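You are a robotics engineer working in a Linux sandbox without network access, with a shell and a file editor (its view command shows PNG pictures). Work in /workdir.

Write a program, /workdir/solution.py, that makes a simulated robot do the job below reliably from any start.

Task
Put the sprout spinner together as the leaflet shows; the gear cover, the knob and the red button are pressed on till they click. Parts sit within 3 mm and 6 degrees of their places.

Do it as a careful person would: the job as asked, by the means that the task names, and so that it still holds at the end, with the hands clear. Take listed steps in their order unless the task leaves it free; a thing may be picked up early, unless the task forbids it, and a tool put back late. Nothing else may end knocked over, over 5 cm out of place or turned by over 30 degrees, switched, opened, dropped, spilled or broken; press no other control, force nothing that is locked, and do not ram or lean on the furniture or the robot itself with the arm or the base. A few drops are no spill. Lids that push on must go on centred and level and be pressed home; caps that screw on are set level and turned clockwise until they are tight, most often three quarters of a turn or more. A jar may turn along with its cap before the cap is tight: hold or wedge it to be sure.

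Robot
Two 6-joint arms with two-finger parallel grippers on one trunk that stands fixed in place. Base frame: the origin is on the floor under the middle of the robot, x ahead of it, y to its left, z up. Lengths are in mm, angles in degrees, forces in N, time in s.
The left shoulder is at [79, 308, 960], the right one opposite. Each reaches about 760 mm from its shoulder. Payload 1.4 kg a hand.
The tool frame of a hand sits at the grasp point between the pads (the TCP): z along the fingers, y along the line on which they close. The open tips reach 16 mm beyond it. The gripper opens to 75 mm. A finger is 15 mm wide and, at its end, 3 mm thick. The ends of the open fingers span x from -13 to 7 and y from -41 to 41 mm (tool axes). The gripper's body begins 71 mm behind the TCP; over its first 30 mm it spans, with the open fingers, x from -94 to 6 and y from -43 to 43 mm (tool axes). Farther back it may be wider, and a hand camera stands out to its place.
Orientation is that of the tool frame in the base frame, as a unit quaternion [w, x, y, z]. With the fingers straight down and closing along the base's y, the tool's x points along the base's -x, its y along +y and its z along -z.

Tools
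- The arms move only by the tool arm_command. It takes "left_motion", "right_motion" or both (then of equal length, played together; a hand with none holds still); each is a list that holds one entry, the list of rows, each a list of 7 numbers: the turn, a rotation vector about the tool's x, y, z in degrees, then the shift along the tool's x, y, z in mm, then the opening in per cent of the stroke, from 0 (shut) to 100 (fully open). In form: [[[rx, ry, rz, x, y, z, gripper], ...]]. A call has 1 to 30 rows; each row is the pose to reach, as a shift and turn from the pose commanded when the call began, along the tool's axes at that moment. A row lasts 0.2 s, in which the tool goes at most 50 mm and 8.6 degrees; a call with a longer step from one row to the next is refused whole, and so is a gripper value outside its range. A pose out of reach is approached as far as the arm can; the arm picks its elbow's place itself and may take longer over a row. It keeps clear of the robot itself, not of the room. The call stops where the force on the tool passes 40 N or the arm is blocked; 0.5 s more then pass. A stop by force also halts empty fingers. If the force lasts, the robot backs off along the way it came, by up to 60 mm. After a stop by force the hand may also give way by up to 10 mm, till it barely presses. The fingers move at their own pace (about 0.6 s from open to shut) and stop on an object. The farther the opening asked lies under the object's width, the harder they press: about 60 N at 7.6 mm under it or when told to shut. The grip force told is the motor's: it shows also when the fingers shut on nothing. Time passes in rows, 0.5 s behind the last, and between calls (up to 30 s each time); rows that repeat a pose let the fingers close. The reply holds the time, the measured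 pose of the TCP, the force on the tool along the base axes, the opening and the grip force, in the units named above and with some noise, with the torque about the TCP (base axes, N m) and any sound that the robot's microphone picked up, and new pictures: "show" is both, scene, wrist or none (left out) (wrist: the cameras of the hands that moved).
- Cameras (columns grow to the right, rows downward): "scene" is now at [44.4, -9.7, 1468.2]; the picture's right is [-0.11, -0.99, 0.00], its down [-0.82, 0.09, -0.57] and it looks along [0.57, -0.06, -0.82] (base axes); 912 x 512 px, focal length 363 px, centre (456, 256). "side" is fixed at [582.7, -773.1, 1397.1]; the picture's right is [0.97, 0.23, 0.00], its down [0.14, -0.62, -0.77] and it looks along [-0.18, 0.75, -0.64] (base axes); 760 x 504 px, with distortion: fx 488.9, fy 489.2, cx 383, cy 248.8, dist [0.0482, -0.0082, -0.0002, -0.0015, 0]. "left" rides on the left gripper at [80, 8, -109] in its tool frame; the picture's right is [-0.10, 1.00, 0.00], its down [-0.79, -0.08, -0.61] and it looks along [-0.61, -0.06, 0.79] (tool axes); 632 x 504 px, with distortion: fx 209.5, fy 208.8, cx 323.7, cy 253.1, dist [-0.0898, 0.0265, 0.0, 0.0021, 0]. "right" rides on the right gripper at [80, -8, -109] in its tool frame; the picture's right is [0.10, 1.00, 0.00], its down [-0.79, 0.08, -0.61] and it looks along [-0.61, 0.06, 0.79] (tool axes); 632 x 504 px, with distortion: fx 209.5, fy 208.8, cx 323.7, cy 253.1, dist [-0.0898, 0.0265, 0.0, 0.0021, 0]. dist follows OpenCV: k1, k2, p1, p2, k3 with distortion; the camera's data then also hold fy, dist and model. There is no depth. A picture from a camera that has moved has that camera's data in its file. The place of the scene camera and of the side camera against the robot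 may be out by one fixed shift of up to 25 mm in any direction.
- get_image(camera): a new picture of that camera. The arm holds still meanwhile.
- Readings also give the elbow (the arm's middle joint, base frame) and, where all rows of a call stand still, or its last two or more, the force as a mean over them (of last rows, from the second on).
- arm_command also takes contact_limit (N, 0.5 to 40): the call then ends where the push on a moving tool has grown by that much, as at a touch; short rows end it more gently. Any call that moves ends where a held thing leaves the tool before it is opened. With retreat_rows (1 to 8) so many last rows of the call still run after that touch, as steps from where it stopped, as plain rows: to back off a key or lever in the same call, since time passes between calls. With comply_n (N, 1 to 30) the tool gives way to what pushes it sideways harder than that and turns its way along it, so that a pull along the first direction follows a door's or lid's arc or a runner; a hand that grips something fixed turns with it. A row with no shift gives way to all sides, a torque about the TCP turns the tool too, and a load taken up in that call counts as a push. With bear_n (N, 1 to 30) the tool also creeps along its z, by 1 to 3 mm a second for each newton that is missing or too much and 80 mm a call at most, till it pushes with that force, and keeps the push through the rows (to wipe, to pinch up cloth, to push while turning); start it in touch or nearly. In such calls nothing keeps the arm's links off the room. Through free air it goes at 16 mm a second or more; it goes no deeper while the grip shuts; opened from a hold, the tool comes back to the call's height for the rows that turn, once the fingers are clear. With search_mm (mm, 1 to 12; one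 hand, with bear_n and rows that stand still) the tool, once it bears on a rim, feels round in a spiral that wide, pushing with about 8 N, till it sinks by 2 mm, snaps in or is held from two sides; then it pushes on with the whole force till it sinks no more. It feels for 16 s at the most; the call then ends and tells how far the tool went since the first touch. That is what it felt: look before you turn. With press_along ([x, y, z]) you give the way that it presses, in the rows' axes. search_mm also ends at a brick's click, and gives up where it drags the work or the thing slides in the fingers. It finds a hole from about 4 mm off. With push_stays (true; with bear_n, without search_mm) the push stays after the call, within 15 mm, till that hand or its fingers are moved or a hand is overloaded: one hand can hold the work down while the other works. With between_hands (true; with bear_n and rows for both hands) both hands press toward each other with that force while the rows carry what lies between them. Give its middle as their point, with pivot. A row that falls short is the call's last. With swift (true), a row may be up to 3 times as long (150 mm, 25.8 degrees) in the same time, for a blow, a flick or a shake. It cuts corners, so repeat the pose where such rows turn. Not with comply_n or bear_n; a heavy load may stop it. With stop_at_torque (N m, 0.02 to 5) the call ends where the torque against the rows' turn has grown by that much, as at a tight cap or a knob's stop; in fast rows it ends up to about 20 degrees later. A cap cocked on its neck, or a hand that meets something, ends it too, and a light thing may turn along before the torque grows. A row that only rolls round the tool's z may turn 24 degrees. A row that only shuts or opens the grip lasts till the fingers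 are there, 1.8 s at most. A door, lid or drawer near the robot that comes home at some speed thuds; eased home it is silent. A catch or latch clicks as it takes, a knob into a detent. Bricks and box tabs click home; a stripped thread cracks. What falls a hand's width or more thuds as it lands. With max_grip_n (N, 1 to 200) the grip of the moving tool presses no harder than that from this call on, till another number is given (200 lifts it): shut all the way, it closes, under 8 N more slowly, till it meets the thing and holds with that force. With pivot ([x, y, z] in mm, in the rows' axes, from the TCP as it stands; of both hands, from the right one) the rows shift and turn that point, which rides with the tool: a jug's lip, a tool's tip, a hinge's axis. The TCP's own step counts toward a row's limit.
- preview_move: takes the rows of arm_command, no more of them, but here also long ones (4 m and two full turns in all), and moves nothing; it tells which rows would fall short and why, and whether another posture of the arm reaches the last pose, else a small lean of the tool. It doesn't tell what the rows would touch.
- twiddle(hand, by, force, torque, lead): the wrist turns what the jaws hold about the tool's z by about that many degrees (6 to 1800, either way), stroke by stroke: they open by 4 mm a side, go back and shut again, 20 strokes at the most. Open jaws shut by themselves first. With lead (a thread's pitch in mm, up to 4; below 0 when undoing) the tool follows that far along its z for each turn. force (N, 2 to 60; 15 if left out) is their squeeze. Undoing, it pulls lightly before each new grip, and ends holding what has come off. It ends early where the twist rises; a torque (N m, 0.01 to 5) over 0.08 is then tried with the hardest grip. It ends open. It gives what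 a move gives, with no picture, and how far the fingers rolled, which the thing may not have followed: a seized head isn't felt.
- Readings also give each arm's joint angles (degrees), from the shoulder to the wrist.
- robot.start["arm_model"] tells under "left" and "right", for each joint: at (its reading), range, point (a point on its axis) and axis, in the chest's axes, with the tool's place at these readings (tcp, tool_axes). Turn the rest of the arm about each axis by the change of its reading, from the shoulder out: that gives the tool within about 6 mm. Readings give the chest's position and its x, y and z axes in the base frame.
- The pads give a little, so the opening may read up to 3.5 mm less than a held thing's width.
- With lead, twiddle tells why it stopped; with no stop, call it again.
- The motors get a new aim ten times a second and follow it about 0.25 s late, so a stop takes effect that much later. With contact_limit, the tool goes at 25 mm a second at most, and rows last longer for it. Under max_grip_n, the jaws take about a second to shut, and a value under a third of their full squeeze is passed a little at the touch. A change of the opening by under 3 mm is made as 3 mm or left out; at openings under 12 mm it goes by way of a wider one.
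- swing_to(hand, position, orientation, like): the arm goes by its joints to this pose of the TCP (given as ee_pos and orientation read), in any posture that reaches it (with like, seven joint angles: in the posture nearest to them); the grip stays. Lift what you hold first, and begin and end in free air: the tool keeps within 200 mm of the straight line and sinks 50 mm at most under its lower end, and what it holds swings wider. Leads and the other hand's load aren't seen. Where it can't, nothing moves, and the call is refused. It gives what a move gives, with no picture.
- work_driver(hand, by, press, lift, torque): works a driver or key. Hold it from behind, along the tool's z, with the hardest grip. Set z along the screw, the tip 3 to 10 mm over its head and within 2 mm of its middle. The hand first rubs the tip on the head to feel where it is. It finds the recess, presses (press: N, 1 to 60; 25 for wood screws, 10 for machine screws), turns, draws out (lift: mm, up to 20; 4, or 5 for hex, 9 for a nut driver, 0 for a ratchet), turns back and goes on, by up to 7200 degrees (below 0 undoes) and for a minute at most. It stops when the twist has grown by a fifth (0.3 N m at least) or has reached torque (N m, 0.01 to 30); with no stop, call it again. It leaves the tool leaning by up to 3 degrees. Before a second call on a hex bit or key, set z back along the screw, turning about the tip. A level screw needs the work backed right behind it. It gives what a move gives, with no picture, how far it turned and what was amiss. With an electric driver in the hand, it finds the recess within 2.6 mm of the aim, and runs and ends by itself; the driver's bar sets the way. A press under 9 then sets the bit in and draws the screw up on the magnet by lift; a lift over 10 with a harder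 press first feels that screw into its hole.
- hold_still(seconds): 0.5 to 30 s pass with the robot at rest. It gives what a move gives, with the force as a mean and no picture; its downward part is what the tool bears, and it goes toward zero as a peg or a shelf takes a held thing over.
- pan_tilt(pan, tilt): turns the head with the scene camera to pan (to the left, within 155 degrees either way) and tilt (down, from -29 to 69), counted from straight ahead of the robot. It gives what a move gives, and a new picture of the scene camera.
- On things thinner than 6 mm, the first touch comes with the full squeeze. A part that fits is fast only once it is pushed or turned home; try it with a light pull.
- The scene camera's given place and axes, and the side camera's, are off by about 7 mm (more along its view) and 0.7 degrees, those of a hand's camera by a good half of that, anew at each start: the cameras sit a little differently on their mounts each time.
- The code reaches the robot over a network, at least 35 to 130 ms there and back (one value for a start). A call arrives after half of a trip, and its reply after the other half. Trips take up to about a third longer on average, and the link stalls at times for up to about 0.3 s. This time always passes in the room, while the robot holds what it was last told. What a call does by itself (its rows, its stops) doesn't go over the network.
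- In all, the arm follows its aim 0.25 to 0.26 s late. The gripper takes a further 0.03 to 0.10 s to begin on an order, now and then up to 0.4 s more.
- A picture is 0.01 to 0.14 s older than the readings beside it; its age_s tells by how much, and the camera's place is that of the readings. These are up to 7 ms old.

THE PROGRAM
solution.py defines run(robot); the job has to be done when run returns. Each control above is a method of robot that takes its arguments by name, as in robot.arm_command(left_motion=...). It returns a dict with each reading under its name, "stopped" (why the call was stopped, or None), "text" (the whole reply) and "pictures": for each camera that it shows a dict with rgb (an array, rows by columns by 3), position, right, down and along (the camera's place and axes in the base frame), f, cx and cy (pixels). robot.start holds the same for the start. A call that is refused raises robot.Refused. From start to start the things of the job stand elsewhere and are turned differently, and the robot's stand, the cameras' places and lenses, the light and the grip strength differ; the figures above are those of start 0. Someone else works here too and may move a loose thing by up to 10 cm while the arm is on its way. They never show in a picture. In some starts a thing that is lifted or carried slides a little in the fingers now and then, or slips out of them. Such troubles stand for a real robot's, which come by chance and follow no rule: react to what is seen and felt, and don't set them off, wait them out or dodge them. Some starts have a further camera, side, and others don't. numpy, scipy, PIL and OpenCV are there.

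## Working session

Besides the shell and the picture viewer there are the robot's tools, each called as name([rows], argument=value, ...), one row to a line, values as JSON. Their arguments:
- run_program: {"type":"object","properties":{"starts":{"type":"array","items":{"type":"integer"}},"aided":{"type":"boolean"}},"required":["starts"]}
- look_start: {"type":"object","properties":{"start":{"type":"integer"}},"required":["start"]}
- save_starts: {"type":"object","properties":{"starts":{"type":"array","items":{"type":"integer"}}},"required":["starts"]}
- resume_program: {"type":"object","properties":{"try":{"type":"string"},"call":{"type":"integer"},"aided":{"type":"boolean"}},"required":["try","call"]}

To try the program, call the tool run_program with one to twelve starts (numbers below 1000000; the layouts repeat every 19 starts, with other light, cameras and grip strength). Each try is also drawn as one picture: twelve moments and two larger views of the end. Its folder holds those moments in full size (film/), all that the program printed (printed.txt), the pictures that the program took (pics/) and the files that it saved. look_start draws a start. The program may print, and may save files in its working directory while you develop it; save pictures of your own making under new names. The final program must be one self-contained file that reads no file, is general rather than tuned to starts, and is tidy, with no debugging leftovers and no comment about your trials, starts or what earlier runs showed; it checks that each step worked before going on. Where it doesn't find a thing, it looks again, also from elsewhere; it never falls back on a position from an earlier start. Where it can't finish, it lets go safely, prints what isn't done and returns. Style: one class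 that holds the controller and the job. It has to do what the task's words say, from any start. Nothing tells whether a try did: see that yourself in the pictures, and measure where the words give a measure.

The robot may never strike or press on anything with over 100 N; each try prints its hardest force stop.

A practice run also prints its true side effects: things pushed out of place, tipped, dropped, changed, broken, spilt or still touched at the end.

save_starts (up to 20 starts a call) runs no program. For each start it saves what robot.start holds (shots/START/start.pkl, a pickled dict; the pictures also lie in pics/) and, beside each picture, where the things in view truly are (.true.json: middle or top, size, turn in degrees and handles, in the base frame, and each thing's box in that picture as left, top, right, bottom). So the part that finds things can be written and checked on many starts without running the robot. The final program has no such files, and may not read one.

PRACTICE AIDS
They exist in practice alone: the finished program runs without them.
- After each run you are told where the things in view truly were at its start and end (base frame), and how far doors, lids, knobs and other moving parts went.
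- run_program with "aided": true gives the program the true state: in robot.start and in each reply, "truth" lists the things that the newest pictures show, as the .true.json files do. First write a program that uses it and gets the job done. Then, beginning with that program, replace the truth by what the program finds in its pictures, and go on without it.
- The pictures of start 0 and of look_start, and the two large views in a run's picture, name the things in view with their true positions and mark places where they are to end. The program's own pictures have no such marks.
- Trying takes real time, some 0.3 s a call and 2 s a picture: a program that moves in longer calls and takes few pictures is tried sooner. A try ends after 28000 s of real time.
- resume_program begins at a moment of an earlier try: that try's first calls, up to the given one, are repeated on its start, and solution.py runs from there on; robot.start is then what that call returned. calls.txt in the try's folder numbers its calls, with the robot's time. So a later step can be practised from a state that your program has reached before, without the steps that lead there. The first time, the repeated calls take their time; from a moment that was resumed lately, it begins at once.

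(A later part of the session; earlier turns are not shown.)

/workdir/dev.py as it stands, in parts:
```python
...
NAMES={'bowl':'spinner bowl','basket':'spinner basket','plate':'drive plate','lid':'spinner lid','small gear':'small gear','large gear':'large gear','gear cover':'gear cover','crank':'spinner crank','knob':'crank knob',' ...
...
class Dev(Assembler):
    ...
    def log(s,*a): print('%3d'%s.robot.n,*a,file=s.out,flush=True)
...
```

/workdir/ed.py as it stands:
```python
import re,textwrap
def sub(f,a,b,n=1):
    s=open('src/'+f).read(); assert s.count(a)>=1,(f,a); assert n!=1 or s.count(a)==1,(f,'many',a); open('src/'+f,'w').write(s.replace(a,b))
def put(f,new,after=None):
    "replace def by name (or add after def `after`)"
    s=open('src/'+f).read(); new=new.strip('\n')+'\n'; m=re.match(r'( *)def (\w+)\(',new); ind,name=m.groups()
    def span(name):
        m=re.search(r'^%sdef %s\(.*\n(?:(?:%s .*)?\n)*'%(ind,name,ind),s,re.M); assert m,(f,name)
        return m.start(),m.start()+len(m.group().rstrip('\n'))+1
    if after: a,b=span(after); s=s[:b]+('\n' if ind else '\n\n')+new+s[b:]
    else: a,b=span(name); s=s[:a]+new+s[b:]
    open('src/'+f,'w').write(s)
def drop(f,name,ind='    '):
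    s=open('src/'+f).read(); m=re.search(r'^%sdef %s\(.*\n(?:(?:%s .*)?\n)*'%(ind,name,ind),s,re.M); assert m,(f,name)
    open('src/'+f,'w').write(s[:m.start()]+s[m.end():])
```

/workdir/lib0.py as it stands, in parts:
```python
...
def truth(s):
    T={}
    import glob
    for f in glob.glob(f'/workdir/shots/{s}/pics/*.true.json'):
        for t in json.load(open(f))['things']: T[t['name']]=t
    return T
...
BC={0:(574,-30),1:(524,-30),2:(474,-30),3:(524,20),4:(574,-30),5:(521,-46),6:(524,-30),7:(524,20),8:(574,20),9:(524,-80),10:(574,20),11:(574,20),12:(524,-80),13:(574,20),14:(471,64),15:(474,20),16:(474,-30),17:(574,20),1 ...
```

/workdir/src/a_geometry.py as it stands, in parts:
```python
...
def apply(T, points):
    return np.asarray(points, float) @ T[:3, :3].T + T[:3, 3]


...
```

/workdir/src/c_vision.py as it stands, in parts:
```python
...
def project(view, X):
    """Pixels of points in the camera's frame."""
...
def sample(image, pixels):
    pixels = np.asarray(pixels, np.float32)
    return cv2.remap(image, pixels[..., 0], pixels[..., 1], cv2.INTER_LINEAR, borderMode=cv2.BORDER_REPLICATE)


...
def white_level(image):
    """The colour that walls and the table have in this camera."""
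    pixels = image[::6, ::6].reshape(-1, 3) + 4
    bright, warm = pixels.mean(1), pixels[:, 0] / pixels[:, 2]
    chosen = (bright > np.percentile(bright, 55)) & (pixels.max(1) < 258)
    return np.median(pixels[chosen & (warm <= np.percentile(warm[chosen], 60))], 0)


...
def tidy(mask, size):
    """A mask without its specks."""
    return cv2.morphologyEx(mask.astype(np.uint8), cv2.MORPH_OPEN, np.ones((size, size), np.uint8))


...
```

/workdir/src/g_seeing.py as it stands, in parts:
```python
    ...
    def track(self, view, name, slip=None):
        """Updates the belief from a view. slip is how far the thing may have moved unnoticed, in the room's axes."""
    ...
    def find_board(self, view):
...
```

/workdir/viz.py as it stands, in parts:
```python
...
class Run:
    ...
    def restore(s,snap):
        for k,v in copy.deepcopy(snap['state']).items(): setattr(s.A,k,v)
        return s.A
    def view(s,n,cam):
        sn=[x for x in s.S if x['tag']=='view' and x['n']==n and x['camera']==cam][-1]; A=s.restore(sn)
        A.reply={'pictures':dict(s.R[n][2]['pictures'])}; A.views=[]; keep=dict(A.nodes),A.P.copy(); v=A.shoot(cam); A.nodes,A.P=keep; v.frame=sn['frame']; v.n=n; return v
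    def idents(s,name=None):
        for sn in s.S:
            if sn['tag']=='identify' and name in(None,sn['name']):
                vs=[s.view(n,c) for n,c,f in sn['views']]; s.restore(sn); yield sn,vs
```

View /workdir/v/a.png

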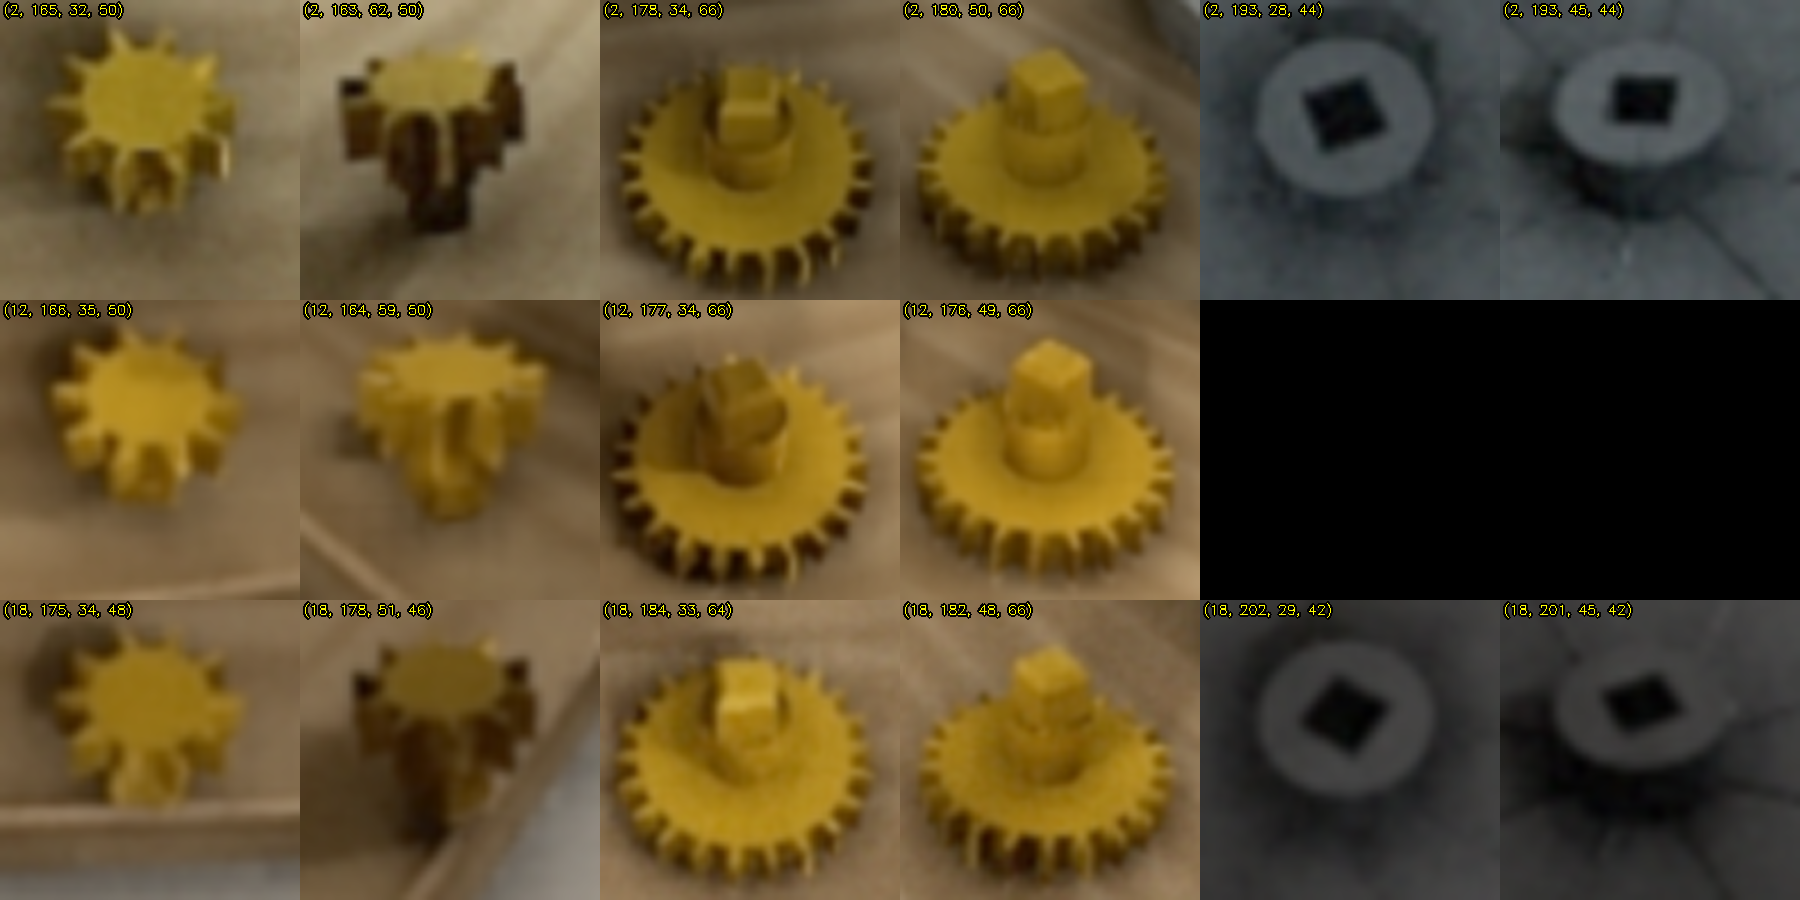

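```bash
cd /workdir
cat > t19.py <<'E'
from viz import *; from lib0 import *
def ab(px): l=np.log(px+.06); return np.r_[np.median(l[:,0]-l[:,1]),np.median(l[:,1]-l[:,2]),np.median(px.mean(1))].round(2)
for s in (2,8,12,15,17,18):
    r=Run(f'runs/009_start{s}'); A=r.A; T=truth(s)
    for n,cam,name in ((5,'scene','plate'),(7,'left','plate'),(8,'left','plate'),(11,'right','crank')):
        v=r.view(n,cam); r.restore([x for x in r.S if x['tag']=='view' and x['n']==n][0]); A.track(v,'board') or A.find_board(v); B=A.at('board',v.frame); W=A.white[cam]
        def at(P): return sample(v.image,project(v,apply(B,P))[None])[0]/W
        c=np.r_[np.array(T[NAMES[name]]['centre'][:2])-BC[s],T[NAMES[name]]['centre'][2]-756+1]
        g=at(c+np.c_[np.random.randn(200,2)*(20 if name=='plate' else 3),np.zeros(200)]); y=-1 if cam=='right' else 1
        tb=at(np.c_[np.random.uniform(-140,140,200),y*np.random.uniform(440,560,200),np.full(200,-16)])
        print(s,cam,W.round(),'this',ab(white_level(v.image)[None]/W),'wood',ab(v.image[tidy(v.tints['wood'],5)>0]/W),'table',ab(tb),name,ab(g))
E
python t19.py
```

```text
2 scene [151. 154. 150.] this [0. 0. 1.] wood [0.2  0.33 0.52] table [0.   0.04 0.75] plate [-0.06 -0.06  0.25]
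2 left [208. 219. 213.] this [-0.01  0.01  0.75] wood [0.19 0.32 0.46] table [-0.    0.04  0.56] plate [-0.05 -0.05  0.22]
2 left [208. 219. 213.] this [-0.01  0.02  0.8 ] wood [0.19 0.32 0.47] table [0.2  0.35 0.48] plate [-0.06 -0.04  0.22]
2 right [166. 170. 167.] this [0.   0.02 0.99] wood [0.19 0.33 0.53] table [0.01 0.03 0.64] crank [-0.06 -0.07  0.36]
8 scene [179. 181. 184.] this [0. 0. 1.] wood [0.19 0.3  0.57] table [0.   0.03 0.79] plate [-0.05 -0.08  0.31]
8 left [169. 170. 170.] this [-0.01  0.01  0.74] wood [0.19 0.31 0.47] table [0.   0.02 0.59] plate [-0.05 -0.08  0.24]
8 left [169. 170. 170.] this [0.   0.   0.79] wood [0.2  0.32 0.42] table [ 0.   -0.2   0.05] plate [ 0.   -0.2   0.05]
8 right [199. 201. 206.] this [0.   0.01 1.01] wood [0.19 0.29 0.61] table [0.03 0.03 0.67] crank [-0.04 -0.08  0.34]
12 scene [154. 145. 129.] this [0. 0. 1.] wood [0.21 0.36 0.46] table [0.01 0.05 0.77] plate [-0.01  0.01  0.19]
12 left [161. 153. 137.] this [0.   0.03 0.84] wood [0.21 0.35 0.48] table [0.02 0.06 0.6 ] plate [-0.01  0.    0.22]
12 left [161. 153. 137.] this [0.   0.02 0.9 ] wood [0.22 0.4  0.39] table [0.27 0.58 0.19] plate [0.27 0.58 0.19]
12 right [164. 157. 142.] this [0.01 0.03 1.01] wood [0.21 0.35 0.56] table [0.06 0.07 0.67] crank [0.04 0.07 0.2 ]
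15 scene [205. 196. 191.] this [0. 0. 1.] wood [0.2  0.31 0.55] table [0.02 0.03 0.74] plate [0.02 0.04 0.71]
15 left [240. 231. 220.] this [0.01 0.02 0.8 ] wood [0.21 0.33 0.48] table [0.02 0.04 0.69] plate [0.04 0.04 0.14]
15 left [240. 231. 220.] this [0.01 0.02 0.85] wood [0.22 0.33 0.48] table [0.2  0.31 0.48] plate [0.2  0.31 0.37]
15 right [225. 214. 205.] this [0.   0.01 0.85] wood [0.2  0.32 0.5 ] table [0.09 0.07 0.46] crank [-0.   -0.03  0.26]
17 scene [150. 150. 140.] this [0. 0. 1.] wood [0.2  0.34 0.52] table [0.01 0.05 0.68] plate [-0.04 -0.03  0.22]
17 left [174. 169. 156.] this [-0.01  0.02  0.77] wood [0.2  0.35 0.46] table [0.01 0.05 0.55] plate [-0.03 -0.01  0.17]
17 left [174. 169. 156.] this [0.   0.01 0.87] wood [0.21 0.36 0.44] table [ 0.01 -0.    0.13] plate [ 0.01 -0.    0.13]
17 right [175. 174. 161.] this [0.   0.01 0.95] wood [0.2  0.33 0.55] table [0.02 0.04 0.69] crank [0.   0.08 0.09]
18 scene [150. 141. 131.] this [0. 0. 1.] wood [0.21 0.35 0.5 ] table [0.01 0.04 0.78] plate [-0.02 -0.03  0.18]
18 left [175. 167. 156.] this [0.   0.02 0.82] wood [0.21 0.35 0.48] table [0.01 0.04 0.75] plate [-0.02 -0.02  0.18]
18 left [175. 167. 156.] this [0.01 0.02 0.83] wood [0.22 0.36 0.44] table [-0.02 -0.03  0.23] plate [-0.02 -0.03  0.23]
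18 right [167. 161. 150.] this [0.01 0.01 0.9 ] wood [0.22 0.35 0.48] table [0.04 0.04 0.61] crank [-0.01 -0.03  0.31]
```

```bash
cd /workdir; ls; wc -l src/*.py; cat core.py dev.py ed.py
```

```text
__pycache__
ba.py
chk.py
consts.py
core.py
dev.py
dev0.py
dev1.py
ed.py
kin.py
lib0.py
models.py
old
par.json
pics
runs
shapes.py
shots
solution.py
src
start0
t1.py
t10.py
t11.py
t12.py
t13.py
t14.py
t15.py
t16.py
t17.py
t18.py
t19.py
t2.py
t3.py
t4.py
t5.py
t6.py
t7.py
t8.py
t9.py
v
vis.py
viz.py
  259 src/a_geometry.py
  150 src/b_parts.py
  272 src/c_vision.py
   90 src/d_arm.py
  111 src/e_belief.py
  114 src/f_motion.py
  218 src/g_seeing.py
  134 src/h_planning.py
  273 src/i_job.py
 1621 total
import glob
_src=''.join(open(_f).read() for _f in sorted(glob.glob('/workdir/src/*.py')))
import linecache; linecache.cache['all.py']=(len(_src),None,_src.splitlines(True),'all.py')
exec(compile(_src,'all.py','exec'))
np.set_printoptions(suppress=True,linewidth=200,precision=2)
"dev wrapper: logs replies and belief; not part of the final program"
import os,sys,time,pickle,copy,traceback,json
os.environ['OMP_NUM_THREADS']=os.environ['OPENBLAS_NUM_THREADS']='1'
import core; from core import *
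NAMES={'bowl':'spinner bowl','basket':'spinner basket','plate':'drive plate','lid':'spinner lid','small gear':'small gear','large gear':'large gear','gear cover':'gear cover','crank':'spinner crank','knob':'crank knob','button':'brake button','board':'spinner board'}
D6=np.r_[1,1,1,[1/DEG]*3]
def ps(T): return '(%.1f %.1f %.1f y%.1f t%.1f)'%(*T[:3,3],heading(T[:3,0]),angle(T[:3,2],UP))
class Tap:
    def __init__(s,r,log): s.r=r; s.start=r.start; s.n=0; s.f=open('calls.pkl','wb'); s.Refused=r.Refused; s.log=log; s.keep('start',{},r.start)
    def keep(s,k,kw,o):
        o=dict(o); o['pictures']={c:{**p,'rgb':cv2.imencode('.png',p['rgb'],[cv2.IMWRITE_PNG_COMPRESSION,1])[1]} for c,p in (o.get('pictures') or {}).items()}
        pickle.dump((k,kw,o),s.f); s.f.flush()
    def __getattr__(s,k):
        def f(**kw):
            o=getattr(s.r,k)(**kw); s.n+=1; s.keep(k,kw,o)
            extra=[l for l in o['text'].split('\n') if l and not l.startswith(('t:','left_','right_','chest','head pan','left joints','right joints','stops so far','taken'))]
            if extra or o['stopped']: s.log('   !!',o['stopped'],extra)
            return o
        return f
def records(folder):
    f=open(folder+'/calls.pkl','rb')
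    while True:
        try: k,kw,o=pickle.load(f)
        except EOFError: return
        for p in o['pictures'].values(): p['rgb']=cv2.imdecode(p['rgb'],1)
        yield k,kw,o
class End(BaseException): pass
class Replay:
    Refused=RuntimeError
    def __init__(s,folder): s.it=records(folder); s.start=next(s.it)[2]; s.n=0
    def __getattr__(s,k):
        def f(**kw):
            r=next(s.it,None); s.n+=1
            if r is None or r[0]!=k: raise End('%d %s'%(s.n,k))
            return r[2]
        return f
class Dev(Assembler):
    snap=True
    def __init__(s,robot,out='log.txt',tap=True):
        s.out=open(out,'w'); s.robot=robot=Tap(robot,s.log) if tap else robot; s.t0=time.process_time(); s.depth=0; s.snaps=open('snaps.pkl','wb') if tap else None
        super().__init__(robot); core.print=s.say
    def log(s,*a): print('%3d'%s.robot.n,*a,file=s.out,flush=True)
    def say(s,*a): s.log('>>>',*a); print(s.robot.n,*a)
    def state(s):
        return copy.deepcopy(dict(P=s.P.astype(np.float32).astype(float),nodes=s.nodes,known=s.known,placed=s.placed,white=s.white,arms=s.arms))
    def dump(s,tag,**k):
        if s.snaps: pickle.dump(dict(tag=tag,n=s.robot.n,state={**s.state(),'P':s.P},**k),s.snaps); s.snaps.flush()
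    def shoot(s,c):
        v=super().shoot(c); v.n=s.robot.n; s.dump('view',camera=c,frame=v.frame); return v
    def track(s,v,name,slip=None):
        before=s.at(name,v.frame); s._fits=[]; f=super().track(v,name,slip)
        if not s.depth:
            s.log('     track',v.side,name,'OK' if f else 'NO',' | '.join('-' if not g else 'q%.2f c%.2f s%.0f d%s'%(g.quality,g.cover,g.surprise,np.round(gap(g.T,before)*D6,1)) for g in s._fits))
        return f
    def match(s,*a):
        f=super().match(*a)
        if hasattr(s,'_fits'): s._fits.append(f and copy.copy(f))
        return f
    def calibrate_mount(s,side):
        f=super().calibrate_mount(side); s.log('mount',side,round(f.quality,2),s.nodes[side+' camera'].value[:3,3])
    def find_board(s,v):
        r=super().find_board(v); s.log('board',v.side,r,ps(s.at('board')),s.joint_errors(v.side)/DEG if v.side in SIDES else ''); return r
    def spot(s,v,name,tried=()):
        p=super().spot(v,name,tried); s.log('spot',name,None if p is None else apply(s.at('board'),p).round()); return p
    def turn_right(s,views,name):
        super().turn_right(views,name); o=np.argsort(-s.spin_scores)[:4]; s.log('   spin',name,np.array(s.parts[name].keys[-1][1])[o] if s.parts[name].keys else '',s.spin_scores[o].round(3)) if s.parts[name].keys else 0
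    def identify(s,views,name,place):
        s.dump('identify',name=name,place=place,views=[(v.n,v.side,v.frame) for v in views]); s.hull_found=[]; s.spin_scores=np.zeros(1)
        s.depth+=1; t=time.process_time(); r=super().identify(views,name,place); s.depth-=1
        s.log('IDENT',name,r,ps(s.at(name)) if r else '','trials',['%.2f/%.2f t%.0f'%(m,q,angle(T[:3,2],UP)) for m,q,T in s.trials],'%.1fs'%(time.process_time()-t)); return r
    def plan(s,name,goals,*a):
        t=time.process_time(); s.dump('plan',name=name); p=super().plan(name,goals,*a)
        if p:
            H=s.at(name)@p.hold['tool']; E=p.goal@p.hold['tool']
            s.log('PLAN',name,p.side,'cost %.1f'%p.cost,'pitch %.0f/%.0f yaw %.0f/%.0f'%(angle(H[:3,2],-UP),angle(E[:3,2],-UP),heading(H[:3,1])-90,heading(E[:3,1])-90),'w',p.hold['width'],'to',ps(p.goal),'%.1fs'%(time.process_time()-t))
        else: s.log('PLAN',name,None)
        return p
    def settle(s,side,goal,point,tol):
        n=s.robot.n; super().settle(side,goal,point,tol); s.log('   settle',s.robot.n-n,'miss %.2f'%s.miss(side,goal,point),'dz %.1f'%(s.at(side)-goal)[2,3],'lag',s.arms[side].lag/DEG)
    def rel(s,side):
        name=s.arms[side].held
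        if name in SEATS and SEATS[name].on in s.known:
            T,J=s.relative(name,SEATS[name].on); return '%s sd %s'%(ps(inv(SEATS[name].T)@T),(np.sqrt(np.diag(J@s.P@J.T))*D6).round(1))
        return ''
    def lower(s,side,depth,pace,**k):
        a=s.rel(side); b=super().lower(side,depth,pace,**k); s.log('   lower %.1f behind %.1f'%(depth,b),'F',s.arms[side].force,a[:a.find(')')+1],'->',s.rel(side)); return b
    def grip(s,side,o,**k):
        super().grip(side,o,**k); s.log('   grip',o,'w',s.arms[side].width,'f',s.reply[side+'_gripper_force'])
    def see_load(s,side,v):
        try: super().see_load(side,v)
        finally: s.log('   load',s.arms[side].held,gap(s.at(s.arms[side].held,side),inv(s.hold['tool']))*D6,'w',s.arms[side].width)
    def take(s,name,plan): s.log('TAKE',name); s.hold=plan.hold; s.dump('take',name=name,plan=plan); super().take(name,plan)
    def insert(s,side,T): s.log('INSERT',s.arms[side].held); s.dump('insert',side=side,T=T); super().insert(side,T)
    def push(s,side,f):
        r=super().push(side,f); s.log('   push',f,r[1],'click' in r[0],s.rel(side)); return r
    def check_seated(s,side,name):
        r=super().check_seated(side,name); s.log('SEATED',name,r,ps(inv(SEATS[name].T)@s.at(name,SEATS[name].on)),'bowl',ps(s.at('bowl'))); return r
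    def fit(s,name): s.log('FIT',name); s.dump('fit',name=name); return super().fit(name)
    def finish(s):
        import resource
        s.log('END',{k:ps(s.at(k)) for k in s.known},'cpu %.0f rss %.0f'%(time.process_time()-s.t0,resource.getrusage(0).ru_maxrss/1e3)); print('placed',len(s.placed),'calls',s.robot.n)
def go(robot,f=None):
    A=Dev(robot)
    try: f(A) if f else A.run()
    except Exception: A.say(traceback.format_exc()[-700:])
    A.finish()
import re,textwrap
def sub(f,a,b,n=1):
    s=open('src/'+f).read(); assert s.count(a)>=1,(f,a); assert n!=1 or s.count(a)==1,(f,'many',a); open('src/'+f,'w').write(s.replace(a,b))
def put(f,new,after=None):
    "replace def by name (or add after def `after`)"
    s=open('src/'+f).read(); new=new.strip('\n')+'\n'; m=re.match(r'( *)def (\w+)\(',new); ind,name=m.groups()
    def span(name):
        m=re.search(r'^%sdef %s\(.*\n(?:(?:%s .*)?\n)*'%(ind,name,ind),s,re.M); assert m,(f,name)
        return m.start(),m.start()+len(m.group().rstrip('\n'))+1
    if after: a,b=span(after); s=s[:b]+('\n' if ind else '\n\n')+new+s[b:]
    else: a,b=span(name); s=s[:a]+new+s[b:]
    open('src/'+f,'w').write(s)
def drop(f,name,ind='    '):
    s=open('src/'+f).read(); m=re.search(r'^%sdef %s\(.*\n(?:(?:%s .*)?\n)*'%(ind,name,ind),s,re.M); assert m,(f,name)
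    open('src/'+f,'w').write(s[:m.start()]+s[m.end():])
```

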